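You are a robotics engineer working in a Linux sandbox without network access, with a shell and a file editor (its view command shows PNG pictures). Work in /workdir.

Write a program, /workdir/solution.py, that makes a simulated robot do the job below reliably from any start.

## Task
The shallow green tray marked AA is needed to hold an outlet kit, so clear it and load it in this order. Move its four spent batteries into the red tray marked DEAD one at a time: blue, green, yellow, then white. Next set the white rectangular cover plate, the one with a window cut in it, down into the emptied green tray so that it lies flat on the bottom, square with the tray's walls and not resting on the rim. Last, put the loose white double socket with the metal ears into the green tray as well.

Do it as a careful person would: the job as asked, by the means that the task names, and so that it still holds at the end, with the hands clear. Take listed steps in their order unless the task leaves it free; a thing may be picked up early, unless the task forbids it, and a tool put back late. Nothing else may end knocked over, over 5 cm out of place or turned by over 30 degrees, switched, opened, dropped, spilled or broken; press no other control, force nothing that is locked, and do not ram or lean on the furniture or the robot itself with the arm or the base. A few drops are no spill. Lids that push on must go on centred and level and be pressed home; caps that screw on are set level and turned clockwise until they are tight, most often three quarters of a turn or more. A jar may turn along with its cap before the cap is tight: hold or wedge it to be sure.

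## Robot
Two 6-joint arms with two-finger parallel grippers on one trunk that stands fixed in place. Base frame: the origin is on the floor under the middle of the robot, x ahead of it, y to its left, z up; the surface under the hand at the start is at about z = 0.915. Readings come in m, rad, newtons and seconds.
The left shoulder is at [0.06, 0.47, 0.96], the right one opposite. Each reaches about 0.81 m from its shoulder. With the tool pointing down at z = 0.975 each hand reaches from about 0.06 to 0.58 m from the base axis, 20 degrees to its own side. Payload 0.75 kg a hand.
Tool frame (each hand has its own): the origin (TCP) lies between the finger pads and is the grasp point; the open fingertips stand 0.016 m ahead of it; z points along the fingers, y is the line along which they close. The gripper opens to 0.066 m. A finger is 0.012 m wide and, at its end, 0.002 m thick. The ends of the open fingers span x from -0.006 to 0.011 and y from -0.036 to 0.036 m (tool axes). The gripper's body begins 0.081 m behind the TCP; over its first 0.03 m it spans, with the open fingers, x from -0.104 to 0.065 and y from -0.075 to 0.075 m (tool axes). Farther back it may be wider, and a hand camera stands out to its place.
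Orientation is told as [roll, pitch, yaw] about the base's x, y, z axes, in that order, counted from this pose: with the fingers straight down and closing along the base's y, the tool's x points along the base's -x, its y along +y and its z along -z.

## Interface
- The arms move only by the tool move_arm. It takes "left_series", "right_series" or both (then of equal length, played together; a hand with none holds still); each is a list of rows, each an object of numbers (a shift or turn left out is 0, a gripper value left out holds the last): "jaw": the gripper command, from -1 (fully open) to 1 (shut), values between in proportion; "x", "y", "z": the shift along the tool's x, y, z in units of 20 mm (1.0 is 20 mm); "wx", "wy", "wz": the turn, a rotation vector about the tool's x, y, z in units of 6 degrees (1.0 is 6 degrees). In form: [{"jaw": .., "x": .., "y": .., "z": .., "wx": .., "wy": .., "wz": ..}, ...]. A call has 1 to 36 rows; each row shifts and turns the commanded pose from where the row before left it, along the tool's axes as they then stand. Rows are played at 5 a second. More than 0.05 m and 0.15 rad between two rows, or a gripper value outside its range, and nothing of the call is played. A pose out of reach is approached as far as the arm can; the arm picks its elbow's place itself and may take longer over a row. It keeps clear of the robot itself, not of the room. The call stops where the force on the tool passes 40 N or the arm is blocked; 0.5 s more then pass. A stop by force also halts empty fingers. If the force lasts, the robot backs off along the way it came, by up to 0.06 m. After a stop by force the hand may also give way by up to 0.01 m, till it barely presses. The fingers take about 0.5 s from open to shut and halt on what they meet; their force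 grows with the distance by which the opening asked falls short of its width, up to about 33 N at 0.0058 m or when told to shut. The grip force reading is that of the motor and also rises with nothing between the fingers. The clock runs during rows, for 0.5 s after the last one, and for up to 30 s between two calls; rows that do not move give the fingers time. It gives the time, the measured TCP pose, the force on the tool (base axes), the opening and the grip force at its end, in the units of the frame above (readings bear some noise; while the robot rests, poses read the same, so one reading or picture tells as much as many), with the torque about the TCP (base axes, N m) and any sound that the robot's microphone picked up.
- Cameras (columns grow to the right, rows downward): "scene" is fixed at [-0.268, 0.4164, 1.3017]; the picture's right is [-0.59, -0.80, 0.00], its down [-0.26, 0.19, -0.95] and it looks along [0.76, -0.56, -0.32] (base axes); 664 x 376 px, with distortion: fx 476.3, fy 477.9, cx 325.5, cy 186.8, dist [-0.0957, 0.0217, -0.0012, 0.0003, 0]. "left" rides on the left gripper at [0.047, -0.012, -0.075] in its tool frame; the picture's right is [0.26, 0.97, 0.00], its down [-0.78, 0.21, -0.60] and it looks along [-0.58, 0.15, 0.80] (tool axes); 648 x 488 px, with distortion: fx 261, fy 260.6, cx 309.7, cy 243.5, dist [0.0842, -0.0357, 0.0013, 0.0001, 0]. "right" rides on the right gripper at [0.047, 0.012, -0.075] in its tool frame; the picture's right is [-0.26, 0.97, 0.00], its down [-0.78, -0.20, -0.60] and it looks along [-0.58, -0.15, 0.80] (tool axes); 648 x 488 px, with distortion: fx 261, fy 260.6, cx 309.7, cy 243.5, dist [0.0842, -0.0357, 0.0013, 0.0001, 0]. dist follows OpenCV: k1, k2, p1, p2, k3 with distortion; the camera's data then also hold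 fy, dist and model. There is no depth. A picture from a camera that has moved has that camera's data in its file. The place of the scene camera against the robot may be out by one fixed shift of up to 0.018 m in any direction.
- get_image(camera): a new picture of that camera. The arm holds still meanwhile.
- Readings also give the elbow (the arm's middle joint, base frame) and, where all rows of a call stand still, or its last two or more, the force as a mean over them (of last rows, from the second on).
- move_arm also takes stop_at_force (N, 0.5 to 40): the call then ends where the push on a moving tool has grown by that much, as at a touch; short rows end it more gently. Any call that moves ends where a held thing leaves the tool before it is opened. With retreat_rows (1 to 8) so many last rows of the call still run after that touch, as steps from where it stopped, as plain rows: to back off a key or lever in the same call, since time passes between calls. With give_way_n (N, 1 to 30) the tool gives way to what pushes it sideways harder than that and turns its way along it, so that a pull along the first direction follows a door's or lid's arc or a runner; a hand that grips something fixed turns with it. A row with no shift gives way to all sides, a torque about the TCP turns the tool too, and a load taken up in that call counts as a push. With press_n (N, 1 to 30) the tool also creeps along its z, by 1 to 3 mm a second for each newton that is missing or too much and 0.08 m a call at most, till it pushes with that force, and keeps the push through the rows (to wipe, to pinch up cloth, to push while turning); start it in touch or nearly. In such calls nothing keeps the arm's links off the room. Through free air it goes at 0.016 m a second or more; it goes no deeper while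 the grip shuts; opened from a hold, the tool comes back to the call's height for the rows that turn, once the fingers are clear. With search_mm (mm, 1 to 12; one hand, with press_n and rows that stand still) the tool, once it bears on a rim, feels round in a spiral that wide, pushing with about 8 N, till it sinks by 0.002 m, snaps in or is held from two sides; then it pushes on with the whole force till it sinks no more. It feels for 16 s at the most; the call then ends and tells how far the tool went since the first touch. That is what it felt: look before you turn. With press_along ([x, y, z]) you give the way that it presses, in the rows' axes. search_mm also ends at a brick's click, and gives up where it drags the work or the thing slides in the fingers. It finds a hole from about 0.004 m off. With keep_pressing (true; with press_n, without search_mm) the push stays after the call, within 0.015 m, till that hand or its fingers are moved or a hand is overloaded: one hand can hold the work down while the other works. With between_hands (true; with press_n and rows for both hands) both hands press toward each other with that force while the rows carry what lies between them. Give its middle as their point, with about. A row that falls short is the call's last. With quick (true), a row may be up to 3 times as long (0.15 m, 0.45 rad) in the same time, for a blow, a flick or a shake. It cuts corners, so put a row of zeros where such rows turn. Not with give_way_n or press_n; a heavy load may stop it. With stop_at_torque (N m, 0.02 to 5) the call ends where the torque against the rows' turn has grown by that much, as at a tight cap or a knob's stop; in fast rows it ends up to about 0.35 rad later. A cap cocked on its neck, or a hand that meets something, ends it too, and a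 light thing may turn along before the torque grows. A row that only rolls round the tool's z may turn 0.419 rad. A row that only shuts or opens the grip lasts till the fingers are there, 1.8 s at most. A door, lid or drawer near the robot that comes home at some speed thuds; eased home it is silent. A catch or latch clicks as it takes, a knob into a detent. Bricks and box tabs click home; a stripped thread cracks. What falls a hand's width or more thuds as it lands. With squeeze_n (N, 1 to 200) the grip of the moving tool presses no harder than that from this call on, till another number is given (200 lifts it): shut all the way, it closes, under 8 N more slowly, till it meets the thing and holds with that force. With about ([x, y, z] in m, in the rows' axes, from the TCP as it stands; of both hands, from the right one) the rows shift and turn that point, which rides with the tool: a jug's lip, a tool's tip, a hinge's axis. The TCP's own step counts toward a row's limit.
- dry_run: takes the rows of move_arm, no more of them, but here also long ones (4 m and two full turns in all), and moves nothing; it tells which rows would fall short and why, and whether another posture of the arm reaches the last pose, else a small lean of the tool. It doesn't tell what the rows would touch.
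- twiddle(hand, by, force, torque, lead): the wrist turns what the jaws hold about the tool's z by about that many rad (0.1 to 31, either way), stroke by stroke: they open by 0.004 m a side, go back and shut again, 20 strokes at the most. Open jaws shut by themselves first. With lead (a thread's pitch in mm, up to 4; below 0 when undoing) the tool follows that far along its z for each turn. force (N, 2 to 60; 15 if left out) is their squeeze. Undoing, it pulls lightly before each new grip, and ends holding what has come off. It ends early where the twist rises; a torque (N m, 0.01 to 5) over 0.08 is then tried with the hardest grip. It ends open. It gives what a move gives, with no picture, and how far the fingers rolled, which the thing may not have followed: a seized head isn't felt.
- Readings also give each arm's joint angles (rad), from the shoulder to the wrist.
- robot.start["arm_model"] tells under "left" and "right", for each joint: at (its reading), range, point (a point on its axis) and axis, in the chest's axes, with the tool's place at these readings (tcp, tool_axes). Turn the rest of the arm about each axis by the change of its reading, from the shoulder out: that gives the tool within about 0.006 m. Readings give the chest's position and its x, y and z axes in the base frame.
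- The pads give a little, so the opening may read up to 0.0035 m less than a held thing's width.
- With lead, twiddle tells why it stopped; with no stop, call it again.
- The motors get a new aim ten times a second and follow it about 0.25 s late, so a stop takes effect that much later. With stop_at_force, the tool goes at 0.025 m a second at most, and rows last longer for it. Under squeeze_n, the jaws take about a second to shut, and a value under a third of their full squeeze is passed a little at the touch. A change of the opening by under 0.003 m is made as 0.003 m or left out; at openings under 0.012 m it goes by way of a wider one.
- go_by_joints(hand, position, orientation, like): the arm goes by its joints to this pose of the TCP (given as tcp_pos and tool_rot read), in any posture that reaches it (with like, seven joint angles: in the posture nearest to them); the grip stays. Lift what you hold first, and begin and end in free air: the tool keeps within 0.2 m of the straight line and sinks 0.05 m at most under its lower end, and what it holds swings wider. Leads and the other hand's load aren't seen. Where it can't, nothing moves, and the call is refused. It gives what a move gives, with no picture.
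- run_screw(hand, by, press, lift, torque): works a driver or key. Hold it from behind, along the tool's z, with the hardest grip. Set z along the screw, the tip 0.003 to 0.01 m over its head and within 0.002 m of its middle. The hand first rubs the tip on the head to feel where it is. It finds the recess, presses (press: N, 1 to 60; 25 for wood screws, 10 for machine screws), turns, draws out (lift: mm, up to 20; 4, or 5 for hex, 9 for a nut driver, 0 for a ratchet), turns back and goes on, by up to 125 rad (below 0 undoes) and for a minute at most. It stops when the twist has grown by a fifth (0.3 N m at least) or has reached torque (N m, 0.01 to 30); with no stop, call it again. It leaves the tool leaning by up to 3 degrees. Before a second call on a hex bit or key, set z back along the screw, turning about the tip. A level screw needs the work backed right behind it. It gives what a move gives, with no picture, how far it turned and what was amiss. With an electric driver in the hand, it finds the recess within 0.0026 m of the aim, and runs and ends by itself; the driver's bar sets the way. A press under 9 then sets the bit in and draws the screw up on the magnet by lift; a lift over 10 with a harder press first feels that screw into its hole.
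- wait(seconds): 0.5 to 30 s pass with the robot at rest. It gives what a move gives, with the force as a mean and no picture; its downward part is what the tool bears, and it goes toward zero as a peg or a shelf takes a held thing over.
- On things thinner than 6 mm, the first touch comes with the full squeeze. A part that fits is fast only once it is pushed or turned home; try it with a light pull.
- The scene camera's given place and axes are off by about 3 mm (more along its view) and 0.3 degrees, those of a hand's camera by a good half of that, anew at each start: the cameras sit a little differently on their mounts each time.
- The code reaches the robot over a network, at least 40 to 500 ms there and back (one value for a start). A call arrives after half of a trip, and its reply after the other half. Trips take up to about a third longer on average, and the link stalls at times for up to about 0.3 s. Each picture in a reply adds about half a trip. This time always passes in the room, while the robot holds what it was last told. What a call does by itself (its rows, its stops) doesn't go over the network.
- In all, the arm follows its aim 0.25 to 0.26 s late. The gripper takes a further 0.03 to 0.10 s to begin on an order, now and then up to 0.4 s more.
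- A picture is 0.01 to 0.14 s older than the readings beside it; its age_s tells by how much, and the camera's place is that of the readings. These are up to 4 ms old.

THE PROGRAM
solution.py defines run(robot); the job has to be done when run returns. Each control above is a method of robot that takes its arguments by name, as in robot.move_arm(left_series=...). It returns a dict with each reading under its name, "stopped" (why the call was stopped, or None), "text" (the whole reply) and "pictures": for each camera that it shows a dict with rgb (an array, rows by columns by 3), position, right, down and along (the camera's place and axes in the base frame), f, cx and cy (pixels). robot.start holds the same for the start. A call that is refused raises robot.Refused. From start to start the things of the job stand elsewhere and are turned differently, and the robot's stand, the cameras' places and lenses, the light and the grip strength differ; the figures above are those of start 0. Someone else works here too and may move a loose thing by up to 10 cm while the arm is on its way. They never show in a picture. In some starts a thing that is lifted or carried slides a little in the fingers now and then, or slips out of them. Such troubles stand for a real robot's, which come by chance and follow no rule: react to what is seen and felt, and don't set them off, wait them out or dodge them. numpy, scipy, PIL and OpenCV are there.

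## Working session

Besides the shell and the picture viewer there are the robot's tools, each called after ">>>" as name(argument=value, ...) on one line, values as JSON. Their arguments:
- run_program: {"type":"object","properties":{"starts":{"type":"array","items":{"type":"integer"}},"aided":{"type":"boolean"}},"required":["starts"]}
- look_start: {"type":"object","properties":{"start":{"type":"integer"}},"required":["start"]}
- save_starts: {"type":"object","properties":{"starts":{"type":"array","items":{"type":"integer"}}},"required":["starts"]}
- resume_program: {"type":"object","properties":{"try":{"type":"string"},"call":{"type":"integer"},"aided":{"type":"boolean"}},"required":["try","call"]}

Start 0 reads:
time: 0.0
left_tcp_pos: [0.3077, 0.1766, 1.1424]
left_tool_rot: [0.005, 0.007, -0.002]
left_ft_force: [0.4, -0.1, 0.7]
left_ft_torque: [0.03, 0.03, 0.01]
left_grip_width: 0.066
left_grip_force: 0.0
left_joint angles: [0.869, 0.138, 0.0, 1.117, 0.003, 1.894, 0.867]
left_elbow: [0.1249, 0.3931, 1.249]
right_tcp_pos: [0.3003, -0.4702, 1.1583]
right_tool_rot: [-0.002, 0.007, 0.001]
right_ft_force: [-0.3, -0.3, 0.1]
right_ft_torque: [-0.01, 0.04, -0.01]
right_grip_width: 0.066
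right_grip_force: 0.0
right_joint angles: [0.0, -0.337, 0.0, 1.585, -0.002, 1.901, -0.003]
right_elbow: [0.017, -0.4699, 1.2631]
chest position: [-0.0001, -0.0001, 0.9601]
chest axes: [[1.0, 0.0, 0.0], [0.0, 1.0, 0.0], [0.0, 0.0, 1.0]]
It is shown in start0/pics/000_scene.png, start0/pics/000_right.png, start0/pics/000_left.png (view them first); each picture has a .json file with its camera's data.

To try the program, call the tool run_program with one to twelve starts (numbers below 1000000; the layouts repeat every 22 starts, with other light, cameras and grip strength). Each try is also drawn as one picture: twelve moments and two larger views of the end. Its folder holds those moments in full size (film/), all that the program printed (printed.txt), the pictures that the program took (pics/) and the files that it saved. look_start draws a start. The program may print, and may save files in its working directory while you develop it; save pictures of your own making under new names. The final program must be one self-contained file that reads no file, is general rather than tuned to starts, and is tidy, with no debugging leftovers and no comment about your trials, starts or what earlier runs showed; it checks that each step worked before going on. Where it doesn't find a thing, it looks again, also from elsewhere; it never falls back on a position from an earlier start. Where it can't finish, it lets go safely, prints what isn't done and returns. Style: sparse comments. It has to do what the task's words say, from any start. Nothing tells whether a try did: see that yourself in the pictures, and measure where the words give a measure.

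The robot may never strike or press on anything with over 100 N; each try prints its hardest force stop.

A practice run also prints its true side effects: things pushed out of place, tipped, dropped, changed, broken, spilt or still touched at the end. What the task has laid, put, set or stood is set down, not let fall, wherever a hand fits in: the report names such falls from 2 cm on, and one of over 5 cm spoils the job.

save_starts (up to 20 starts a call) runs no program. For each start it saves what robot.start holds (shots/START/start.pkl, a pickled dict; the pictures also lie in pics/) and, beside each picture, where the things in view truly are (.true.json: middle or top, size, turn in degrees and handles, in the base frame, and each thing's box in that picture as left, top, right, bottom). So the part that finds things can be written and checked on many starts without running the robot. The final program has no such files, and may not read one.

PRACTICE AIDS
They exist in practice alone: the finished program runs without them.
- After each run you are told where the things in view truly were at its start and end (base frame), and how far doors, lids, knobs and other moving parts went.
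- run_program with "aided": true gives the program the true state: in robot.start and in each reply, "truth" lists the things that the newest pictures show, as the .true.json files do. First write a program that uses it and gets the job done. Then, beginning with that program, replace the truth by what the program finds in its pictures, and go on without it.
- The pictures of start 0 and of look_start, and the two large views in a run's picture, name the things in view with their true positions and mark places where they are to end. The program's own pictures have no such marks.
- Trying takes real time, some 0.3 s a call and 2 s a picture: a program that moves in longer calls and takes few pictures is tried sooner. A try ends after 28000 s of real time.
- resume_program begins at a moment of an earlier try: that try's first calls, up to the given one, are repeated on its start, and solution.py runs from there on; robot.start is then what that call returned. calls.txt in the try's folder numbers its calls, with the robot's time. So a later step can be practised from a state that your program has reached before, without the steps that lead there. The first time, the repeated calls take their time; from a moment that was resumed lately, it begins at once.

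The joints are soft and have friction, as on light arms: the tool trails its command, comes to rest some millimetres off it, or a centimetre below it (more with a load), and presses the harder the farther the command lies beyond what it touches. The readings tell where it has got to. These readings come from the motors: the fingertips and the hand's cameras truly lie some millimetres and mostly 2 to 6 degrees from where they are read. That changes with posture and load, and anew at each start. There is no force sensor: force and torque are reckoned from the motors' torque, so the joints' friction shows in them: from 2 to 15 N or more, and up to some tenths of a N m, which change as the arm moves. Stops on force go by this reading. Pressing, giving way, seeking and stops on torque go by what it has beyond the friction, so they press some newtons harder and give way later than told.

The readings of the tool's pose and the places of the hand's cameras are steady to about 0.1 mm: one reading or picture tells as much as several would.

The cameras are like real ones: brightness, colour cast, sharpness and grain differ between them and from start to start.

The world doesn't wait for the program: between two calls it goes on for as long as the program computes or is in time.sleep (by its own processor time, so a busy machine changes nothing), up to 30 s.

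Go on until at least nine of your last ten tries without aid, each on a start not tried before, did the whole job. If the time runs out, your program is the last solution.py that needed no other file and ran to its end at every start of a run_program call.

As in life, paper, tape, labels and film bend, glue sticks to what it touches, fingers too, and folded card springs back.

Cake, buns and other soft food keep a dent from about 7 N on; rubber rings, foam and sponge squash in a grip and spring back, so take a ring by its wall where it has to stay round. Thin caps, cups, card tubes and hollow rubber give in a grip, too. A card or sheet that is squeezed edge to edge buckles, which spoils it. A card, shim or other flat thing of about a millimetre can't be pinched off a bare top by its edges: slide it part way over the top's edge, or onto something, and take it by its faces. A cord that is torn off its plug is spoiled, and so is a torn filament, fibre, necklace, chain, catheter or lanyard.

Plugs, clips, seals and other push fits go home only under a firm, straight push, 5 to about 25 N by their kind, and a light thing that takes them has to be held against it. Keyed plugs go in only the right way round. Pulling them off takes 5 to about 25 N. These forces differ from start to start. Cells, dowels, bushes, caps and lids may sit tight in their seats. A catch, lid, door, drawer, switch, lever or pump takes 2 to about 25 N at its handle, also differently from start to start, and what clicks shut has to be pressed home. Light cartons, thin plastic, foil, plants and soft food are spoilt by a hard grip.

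```bash
cd /workdir; ls -laR . | head -50; cat start0/pics/*.json; nproc; python3 -c "import cv2, numpy, scipy; print(cv2.__version__, numpy.__version__, scipy.__version__)"
```

```text
.:
total 16
drwxr-xr-x  4 agent agent 4096 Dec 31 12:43 .
drwxr-xr-x 22 root  root  4096 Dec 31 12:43 ..
drwxr-xr-x  2 agent agent 4096 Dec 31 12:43 pics
drwxr-xr-x  3 agent agent 4096 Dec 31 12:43 start0

./pics:
total 8
drwxr-xr-x 2 agent agent 4096 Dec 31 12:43 .
drwxr-xr-x 4 agent agent 4096 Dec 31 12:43 ..

./start0:
total 12
drwxr-xr-x 3 agent agent 4096 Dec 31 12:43 .
drwxr-xr-x 4 agent agent 4096 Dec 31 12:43 ..
drwxr-xr-x 2 agent agent 4096 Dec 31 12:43 pics

./start0/pics:
total 1332
drwxr-xr-x 2 agent agent   4096 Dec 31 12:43 .
drwxr-xr-x 3 agent agent   4096 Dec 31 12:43 ..
-rw-r--r-- 1 agent agent    274 Jan  1  1970 000_left.json
-rw-r--r-- 1 agent agent 472712 Jan  1  1970 000_left.png
-rw-r--r-- 1 agent agent    278 Jan  1  1970 000_right.json
-rw-r--r-- 1 agent agent 469258 Jan  1  1970 000_right.png
-rw-r--r-- 1 agent agent    278 Jan  1  1970 000_scene.json
-rw-r--r-- 1 agent agent 395285 Jan  1  1970 000_scene.png
{"position": [0.2601, 0.164, 1.2187], "right": [-0.2532, 0.9674, 0.006], "down": [0.7802, 0.2006, 0.5925], "along": [0.5721, 0.1548, -0.8056], "f": 261.0, "cx": 309.7, "cy": 243.5, "fy": 260.6, "dist": [0.0842, -0.0357, 0.0013, 0.0001, 0], "model": "radial", "age_s": 0.097}{"position": [0.2532, -0.4581, 1.2347], "right": [0.2545, 0.9671, -0.0032], "down": [0.7805, -0.2033, 0.5912], "along": [0.5711, -0.153, -0.8065], "f": 261.0, "cx": 309.7, "cy": 243.5, "fy": 260.6, "dist": [0.0842, -0.0357, 0.0013, 0.0001, 0], "model": "radial", "age_s": 0.089}{"position": [-0.268, 0.4164, 1.3017], "right": [-0.5945, -0.8041, 0.0], "down": [-0.2593, 0.1917, -0.9466], "along":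 [0.7611, -0.5628, -0.3225], "f": 476.3, "cx": 325.5, "cy": 186.8, "fy": 477.9, "dist": [-0.0957, 0.0217, -0.0012, 0.0003, 0], "model": "radial", "age_s": 0.099}2
4.12.0 2.3.5 1.16.1
```

View /workdir/start0/pics/000_scene.png

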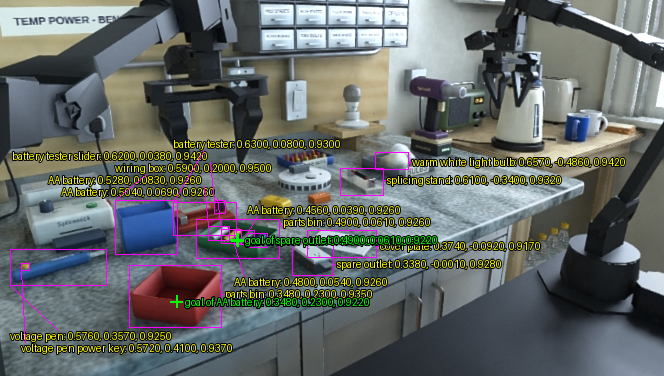

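View /workdir/start0/pics/000_right.png

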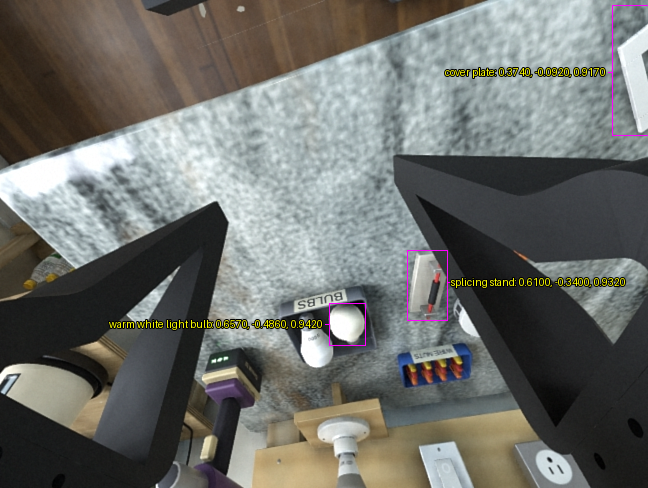

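View /workdir/start0/pics/000_left.png

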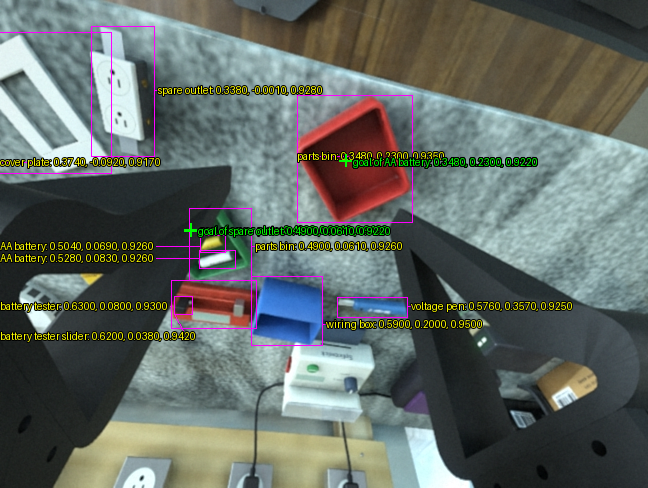

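>>> save_starts(starts=[0,1,2,3,4,5,6,7,8,9,10,11,12,13,14,15,16,17,18,19])

```text
shots/0: start.pkl, pics/000_scene.true.json, pics/000_right.true.json, pics/000_left.true.json
shots/1: start.pkl, pics/000_scene.true.json, pics/000_right.true.json, pics/000_left.true.json
shots/2: start.pkl, pics/000_scene.true.json, pics/000_right.true.json, pics/000_left.true.json
shots/3: start.pkl, pics/000_scene.true.json, pics/000_right.true.json, pics/000_left.true.json
shots/4: start.pkl, pics/000_scene.true.json, pics/000_right.true.json, pics/000_left.true.json
shots/5: start.pkl, pics/000_scene.true.json, pics/000_right.true.json, pics/000_left.true.json
shots/6: start.pkl, pics/000_scene.true.json, pics/000_right.true.json, pics/000_left.true.json
shots/7: start.pkl, pics/000_scene.true.json, pics/000_right.true.json, pics/000_left.true.json
shots/8: start.pkl, pics/000_scene.true.json, pics/000_right.true.json, pics/000_left.true.json
shots/9: start.pkl, pics/000_scene.true.json, pics/000_right.true.json, pics/000_left.true.json
shots/10: start.pkl, pics/000_scene.true.json, pics/000_right.true.json, pics/000_left.true.json
shots/11: start.pkl, pics/000_scene.true.json, pics/000_right.true.json, pics/000_left.true.json
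shots/12: start.pkl, pics/000_scene.true.json, pics/000_right.true.json, pics/000_left.true.json
shots/13: start.pkl, pics/000_scene.true.json, pics/000_right.true.json, pics/000_left.true.json
shots/14: start.pkl, pics/000_scene.true.json, pics/000_right.true.json, pics/000_left.true.json
shots/15: start.pkl, pics/000_scene.true.json, pics/000_right.true.json, pics/000_left.true.json
shots/16: start.pkl, pics/000_scene.true.json, pics/000_right.true.json, pics/000_left.true.json
shots/17: start.pkl, pics/000_scene.true.json, pics/000_right.true.json, pics/000_left.true.json
shots/18: start.pkl, pics/000_scene.true.json, pics/000_right.true.json, pics/000_left.true.json
shots/19: start.pkl, pics/000_scene.true.json, pics/000_right.true.json, pics/000_left.true.json
```

>>> save_starts(starts=[20,21,22,23,24,25,26,27,28,29,30,31,32,33,34,35,36,37,38,39])

```text
shots/20: start.pkl, pics/000_scene.true.json, pics/000_right.true.json, pics/000_left.true.json
shots/21: start.pkl, pics/000_scene.true.json, pics/000_right.true.json, pics/000_left.true.json
shots/22: start.pkl, pics/000_scene.true.json, pics/000_right.true.json, pics/000_left.true.json
shots/23: start.pkl, pics/000_scene.true.json, pics/000_right.true.json, pics/000_left.true.json
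shots/24: start.pkl, pics/000_scene.true.json, pics/000_right.true.json, pics/000_left.true.json
shots/25: start.pkl, pics/000_scene.true.json, pics/000_right.true.json, pics/000_left.true.json
shots/26: start.pkl, pics/000_scene.true.json, pics/000_right.true.json, pics/000_left.true.json
shots/27: start.pkl, pics/000_scene.true.json, pics/000_right.true.json, pics/000_left.true.json
shots/28: start.pkl, pics/000_scene.true.json, pics/000_right.true.json, pics/000_left.true.json
shots/29: start.pkl, pics/000_scene.true.json, pics/000_right.true.json, pics/000_left.true.json
shots/30: start.pkl, pics/000_scene.true.json, pics/000_right.true.json, pics/000_left.true.json
shots/31: start.pkl, pics/000_scene.true.json, pics/000_right.true.json, pics/000_left.true.json
shots/32: start.pkl, pics/000_scene.true.json, pics/000_right.true.json, pics/000_left.true.json
shots/33: start.pkl, pics/000_scene.true.json, pics/000_right.true.json, pics/000_left.true.json
shots/34: start.pkl, pics/000_scene.true.json, pics/000_right.true.json, pics/000_left.true.json
shots/35: start.pkl, pics/000_scene.true.json, pics/000_right.true.json, pics/000_left.true.json
shots/36: start.pkl, pics/000_scene.true.json, pics/000_right.true.json, pics/000_left.true.json
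shots/37: start.pkl, pics/000_scene.true.json, pics/000_right.true.json, pics/000_left.true.json
shots/38: start.pkl, pics/000_scene.true.json, pics/000_right.true.json, pics/000_left.true.json
shots/39: start.pkl, pics/000_scene.true.json, pics/000_right.true.json, pics/000_left.true.json
```

```bash
cd /workdir; ls -R shots/0; cat shots/0/pics/000_scene.true.json; echo; cat shots/0/pics/000_left.true.json; python3 -c "
import pickle
d=pickle.load(open('shots/0/start.pkl','rb'))
for k,v in d.items():
    if k=='pictures':
        for c,p in v.items(): print(c,{a:(b if a!='rgb' else b.shape) for a,b in p.items()})
    else: print(k,':',v)
"
```

```text
shots/0:
pics
start.pkl

shots/0/pics:
000_left.json
000_left.png
000_left.true.json
000_right.json
000_right.png
000_right.true.json
000_scene.json
000_scene.png
000_scene.true.json
{"time_s": 0.0, "things": [{"name": "AA battery", "centre": [0.456, 0.039, 0.926], "size": [0.048, 0.014, 0.014], "yaw": 122.0, "tilt": 15, "foot_top_z": [0.917, 0.934], "box": [247, 233, 267, 247]}, {"name": "parts bin", "centre": [0.348, 0.23, 0.935], "size": [0.1, 0.09, 0.04], "yaw": 42.0, "tilt": 0, "foot_top_z": [0.915, 0.955], "box": [129, 265, 221, 327]}, {"name": "AA battery", "centre": [0.48, 0.054, 0.926], "size": [0.048, 0.014, 0.014], "yaw": 122.0, "tilt": 15, "foot_top_z": [0.917, 0.934], "box": [234, 230, 254, 244]}, {"name": "AA battery", "centre": [0.504, 0.069, 0.926], "size": [0.048, 0.014, 0.014], "yaw": 122.0, "tilt": 15, "foot_top_z": [0.917, 0.934], "box": [221, 229, 241, 243]}, {"name": "AA battery", "centre": [0.528, 0.083, 0.926], "size": [0.048, 0.014, 0.014], "yaw": 122.0, "tilt": 15, "foot_top_z": [0.917, 0.934], "box": [208, 226, 229, 240]}, {"name": "cover plate", "centre": [0.374, -0.092, 0.917], "size": [0.07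, 0.114, 0.005], "yaw": -62.0, "tilt": 0, "foot_top_z": [0.915, 0.92], "box": [307, 230, 376, 257]}, {"name": "aa bin", "top": [0.49, 0.061, 0.919], "size": [0.114, 0.074], "yaw": 32.0}, {"name": "spare outlet", "centre": [0.338, -0.001, 0.928], "size": [0.034, 0.104, 0.026], "yaw": -92.0, "tilt": 0, "foot_top_z": [0.915, 0.941], "box": [292, 242, 333, 275]}, {"name": "parts bin", "centre": [0.49, 0.061, 0.926], "size": [0.13, 0.09, 0.022], "yaw": 32.0, "tilt": 0, "foot_top_z": [0.915, 0.937], "box": [196, 219, 279, 258]}, {"name": "wiring box", "centre": [0.59, 0.2, 0.95], "size": [0.057, 0.095, 0.07], "yaw": -5.0, "tilt": 0, "foot_top_z": [0.915, 0.985], "box": [115, 200, 177, 254]}, {"name": "battery tester slider", "centre": [0.62, 0.038, 0.942], "handles": [[0.62, 0.03, 0.948]], "moves": "slides", "axis": [0.0, 1.0, 0.0], "now": -0.0, "shut_open": [0.0, 0.024], "box": [214, 200, 225, 213]}, {"name": "voltage pen", "centre": [0.576, 0.357, 0.925], "size": [0.15, 0.02, 0.02], "yaw": -86.0, "tilt": 0, "foot_top_z": [0.915, 0.935], "box": [10, 249, 106, 285]}, {"name": "battery tester", "centre": [0.63, 0.08, 0.93], "size": [0.13, 0.075, 0.03], "yaw": -90.0, "tilt": 0, "foot_top_z": [0.915, 0.945], "box": [173, 202, 236, 235]}, {"name": "warm white light bulb", "centre": [0.657, -0.486, 0.942], "size": [0.06, 0.057, 0.106], "yaw": -90.0, "tilt": 78, "foot_top_z": [0.903, 0.981], "box": [375, 152, 408, 169]}, {"name": "splicing stand", "centre": [0.61, -0.34, 0.932], "size": [0.13, 0.05, 0.034], "yaw": -10.0, "tilt": 0, "foot_top_z": [0.915, 0.949], "box": [340, 168, 383, 195]}, {"name": "voltage pen power key", "centre": [0.572, 0.41, 0.937], "handles": [[0.572, 0.41, 0.94]], "moves": "slides", "axis": [0.0, 0.0, -1.0], "now": -0.0, "shut_open": [0.0, 0.003], "box": [21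, 263, 29, 270]}]}
{"time_s": 0.0, "things": [{"name": "AA battery", "centre": [0.456, 0.039, 0.926], "size": [0.048, 0.014, 0.014], "yaw": 122.0, "tilt": 15, "foot_top_z": [0.917, 0.934]}, {"name": "parts bin", "centre": [0.348, 0.23, 0.935], "size": [0.1, 0.09, 0.04], "yaw": 42.0, "tilt": 0, "foot_top_z": [0.915, 0.955], "box": [297, 95, 412, 222]}, {"name": "AA battery", "centre": [0.48, 0.054, 0.926], "size": [0.048, 0.014, 0.014], "yaw": 122.0, "tilt": 15, "foot_top_z": [0.917, 0.934]}, {"name": "AA battery", "centre": [0.504, 0.069, 0.926], "size": [0.048, 0.014, 0.014], "yaw": 122.0, "tilt": 15, "foot_top_z": [0.917, 0.934], "box": [200, 235, 225, 252]}, {"name": "AA battery", "centre": [0.528, 0.083, 0.926], "size": [0.048, 0.014, 0.014], "yaw": 122.0, "tilt": 15, "foot_top_z": [0.917, 0.934], "box": [199, 250, 235, 268]}, {"name": "cover plate", "centre": [0.374, -0.092, 0.917], "size": [0.07, 0.114, 0.005], "yaw": -62.0, "tilt": 0, "foot_top_z": [0.915, 0.92], "box": [-40, 32, 111, 173]}, {"name": "aa bin", "top": [0.49, 0.061, 0.919], "size": [0.114, 0.074], "yaw": 32.0}, {"name": "spare outlet", "centre": [0.338, -0.001, 0.928], "size": [0.034, 0.104, 0.026], "yaw": -92.0, "tilt": 0, "foot_top_z": [0.915, 0.941], "box": [91, 26, 154, 156]}, {"name": "parts bin", "centre": [0.49, 0.061, 0.926], "size": [0.13, 0.09, 0.022], "yaw": 32.0, "tilt": 0, "foot_top_z": [0.915, 0.937], "box": [189, 208, 251, 280]}, {"name": "wiring box", "centre": [0.59, 0.2, 0.95], "size": [0.057, 0.095, 0.07], "yaw": -5.0, "tilt": 0, "foot_top_z": [0.915, 0.985], "box": [251, 276, 322, 345]}, {"name": "battery tester slider", "centre": [0.62, 0.038, 0.942], "handles": [[0.62, 0.03, 0.948]], "moves": "slides", "axis": [0.0, 1.0, 0.0], "now": -0.0, "shut_open": [0.0, 0.024], "box": [174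, 296, 192, 314]}, {"name": "voltage pen", "centre": [0.576, 0.357, 0.925], "size": [0.15, 0.02, 0.02], "yaw": -86.0, "tilt": 0, "foot_top_z": [0.915, 0.935], "box": [337, 297, 407, 317]}, {"name": "battery tester", "centre": [0.63, 0.08, 0.93], "size": [0.13, 0.075, 0.03], "yaw": -90.0, "tilt": 0, "foot_top_z": [0.915, 0.945], "box": [171, 280, 256, 328]}, {"name": "warm white light bulb", "centre": [0.657, -0.486, 0.942], "size": [0.06, 0.057, 0.106], "yaw": -90.0, "tilt": 78, "foot_top_z": [0.903, 0.981]}, {"name": "splicing stand", "centre": [0.61, -0.34, 0.932], "size": [0.13, 0.05, 0.034], "yaw": -10.0, "tilt": 0, "foot_top_z": [0.915, 0.949]}, {"name": "voltage pen power key", "centre": [0.572, 0.41, 0.937], "handles": [[0.572, 0.41, 0.94]], "moves": "slides", "axis": [0.0, 0.0, -1.0], "now": -0.0, "shut_open": [0.0, 0.003]}]}stopped : None
text : time: 0.0
left_tcp_pos: [0.3077, 0.1766, 1.1424]
left_tool_rot: [0.005, 0.007, -0.002]
left_ft_force: [0.4, -0.1, 0.7]
left_ft_torque: [0.03, 0.03, 0.01]
left_grip_width: 0.066
left_grip_force: 0.0
left_joint angles: [0.869, 0.138, 0.0, 1.117, 0.003, 1.894, 0.867]
left_elbow: [0.1249, 0.3931, 1.249]
right_tcp_pos: [0.3003, -0.4702, 1.1583]
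right_tool_rot: [-0.002, 0.007, 0.001]
right_ft_force: [-0.3, -0.3, 0.1]
right_ft_torque: [-0.01, 0.04, -0.01]
right_grip_width: 0.066
right_grip_force: 0.0
right_joint angles: [0.0, -0.337, 0.0, 1.585, -0.002, 1.901, -0.003]
right_elbow: [0.017, -0.4699, 1.2631]
chest position: [-0.0001, -0.0001, 0.9601]
chest axes: [[1.0, 0.0, 0.0], [0.0, 1.0, 0.0], [0.0, 0.0, 1.0]]
time : 0.0
left_tcp_pos : [0.3077, 0.1766, 1.1424]
left_tool_rot : [0.005, 0.007, -0.002]
left_ft_force : [0.4, -0.1, 0.7]
left_ft_torque : [0.03, 0.03, 0.01]
left_grip_width : 0.066
left_grip_force : 0.0
left_joint angles : [0.869, 0.138, 0.0, 1.117, 0.003, 1.894, 0.867]
left_elbow : [0.1249, 0.3931, 1.249]
right_tcp_pos : [0.3003, -0.4702, 1.1583]
right_tool_rot : [-0.002, 0.007, 0.001]
right_ft_force : [-0.3, -0.3, 0.1]
right_ft_torque : [-0.01, 0.04, -0.01]
right_grip_width : 0.066
right_grip_force : 0.0
right_joint angles : [0.0, -0.337, 0.0, 1.585, -0.002, 1.901, -0.003]
right_elbow : [0.017, -0.4699, 1.2631]
chest position : [-0.0001, -0.0001, 0.9601]
chest axes : [[1.0, 0.0, 0.0], [0.0, 1.0, 0.0], [0.0, 0.0, 1.0]]
scene {'position': array([-0.268 ,  0.4164,  1.3017]), 'right': array([-0.5945, -0.8041,  0.    ]), 'down': array([-0.2593,  0.1917, -0.9466]), 'along': array([ 0.7611, -0.5628, -0.3225]), 'f': 476.3, 'cx': 325.5, 'cy': 186.8, 'fy': 477.9, 'dist': array([-0.0957,  0.0217, -0.0012,  0.0003,  0.    ]), 'model': 'radial', 'age_s': 0.099, 'rgb': (376, 664, 3)}
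right {'position': array([ 0.2532, -0.4581,  1.2347]), 'right': array([ 0.2545,  0.9671, -0.0032]), 'down': array([ 0.7805, -0.2033,  0.5912]), 'along': array([ 0.5711, -0.153 , -0.8065]), 'f': 261.0, 'cx': 309.7, 'cy': 243.5, 'fy': 260.6, 'dist': array([ 0.0842, -0.0357,  0.0013,  0.0001,  0.    ]), 'model': 'radial', 'age_s': 0.089, 'rgb': (488, 648, 3)}
left {'position': array([0.2601, 0.164 , 1.2187]), 'right': array([-0.2532,  0.9674,  0.006 ]), 'down': array([0.7802, 0.2006, 0.5925]), 'along': array([ 0.5721,  0.1548, -0.8056]), 'f': 261.0, 'cx': 309.7, 'cy': 243.5, 'fy': 260.6, 'dist': array([ 0.0842, -0.0357,  0.0013,  0.0001,  0.    ]), 'model': 'radial', 'age_s': 0.097, 'rgb': (488, 648, 3)}
arm_model : {'left': {'at': [0.86865, 0.13788, 0.0, 1.11719, 0.00279, 1.89455, 0.86691], 'range': [[-3.05433, 3.05433], [-1.81514, 1.22173], [0.0, 0.0], [0.03491, 3.10669], [-3.05433, 3.05433], [-1.8326, 2.19911], [-3.05433, 3.05433]], 'point': [[0.06, 0.47, -0.048], [0.06, 0.47, 0.0], [0.06, 0.47, 0.0], [0.1247, 0.3935, 0.289], [0.2475, 0.2483, 0.3511], [0.3089, 0.1757, 0.3821], [0.3081, 0.1762, 0.2774]], 'axis': [[0.0, 0.0, -1.0], [0.7635, 0.6458, 0.0], [0.0, 0.0, 0.0], [0.7635, 0.6458, 0.0], [-0.6139, 0.7258, -0.3105], [0.7641, 0.6451, -0.0026], [0.0072, -0.0045, 1.0]], 'slides': [False, False, False, False, False, False, False], 'tcp': [0.3075, 0.1766, 0.1824], 'tool_axes': [[-1.0, 0.0018, 0.0064], [0.0018, 1.0, 0.0044], [-0.0064, 0.0045, -1.0]]}, 'right': {'at': [0.0007, -0.3365, 0.0, 1.58476, -0.00209, 1.90136, -0.00314], 'range': [[-3.05433, 3.05433], [-1.81514, 1.22173], [0.0, 0.0], [0.03491, 3.10669], [-3.05433, 3.05433], [-1.8326, 2.19911], [-3.05433, 3.05433]], 'point': [[0.06, -0.47, -0.0481], [0.06, -0.47, 0.0], [0.06, -0.47, 0.0], [0.0172, -0.47, 0.3028], [0.2069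, -0.4699, 0.3662], [0.3017, -0.4698, 0.3979], [0.3009, -0.47, 0.2932]], 'axis': [[0.0, 0.0, 1.0], [-0.0008, 1.0, 0.0], [0.0, 0.0, 0.0], [-0.0008, 1.0, 0.0], [0.9485, 0.0007, 0.3169], [-0.0001, 1.0, -0.0019], [-0.0082, -0.0019, -1.0]], 'slides': [False, False, False, False, False, False, False], 'tcp': [0.3002, -0.4702, 0.1982], 'tool_axes': [[-1.0, -0.0025, 0.0074], [-0.0025, 1.0, -0.0019], [-0.0074, -0.0019, -1.0]]}}
```

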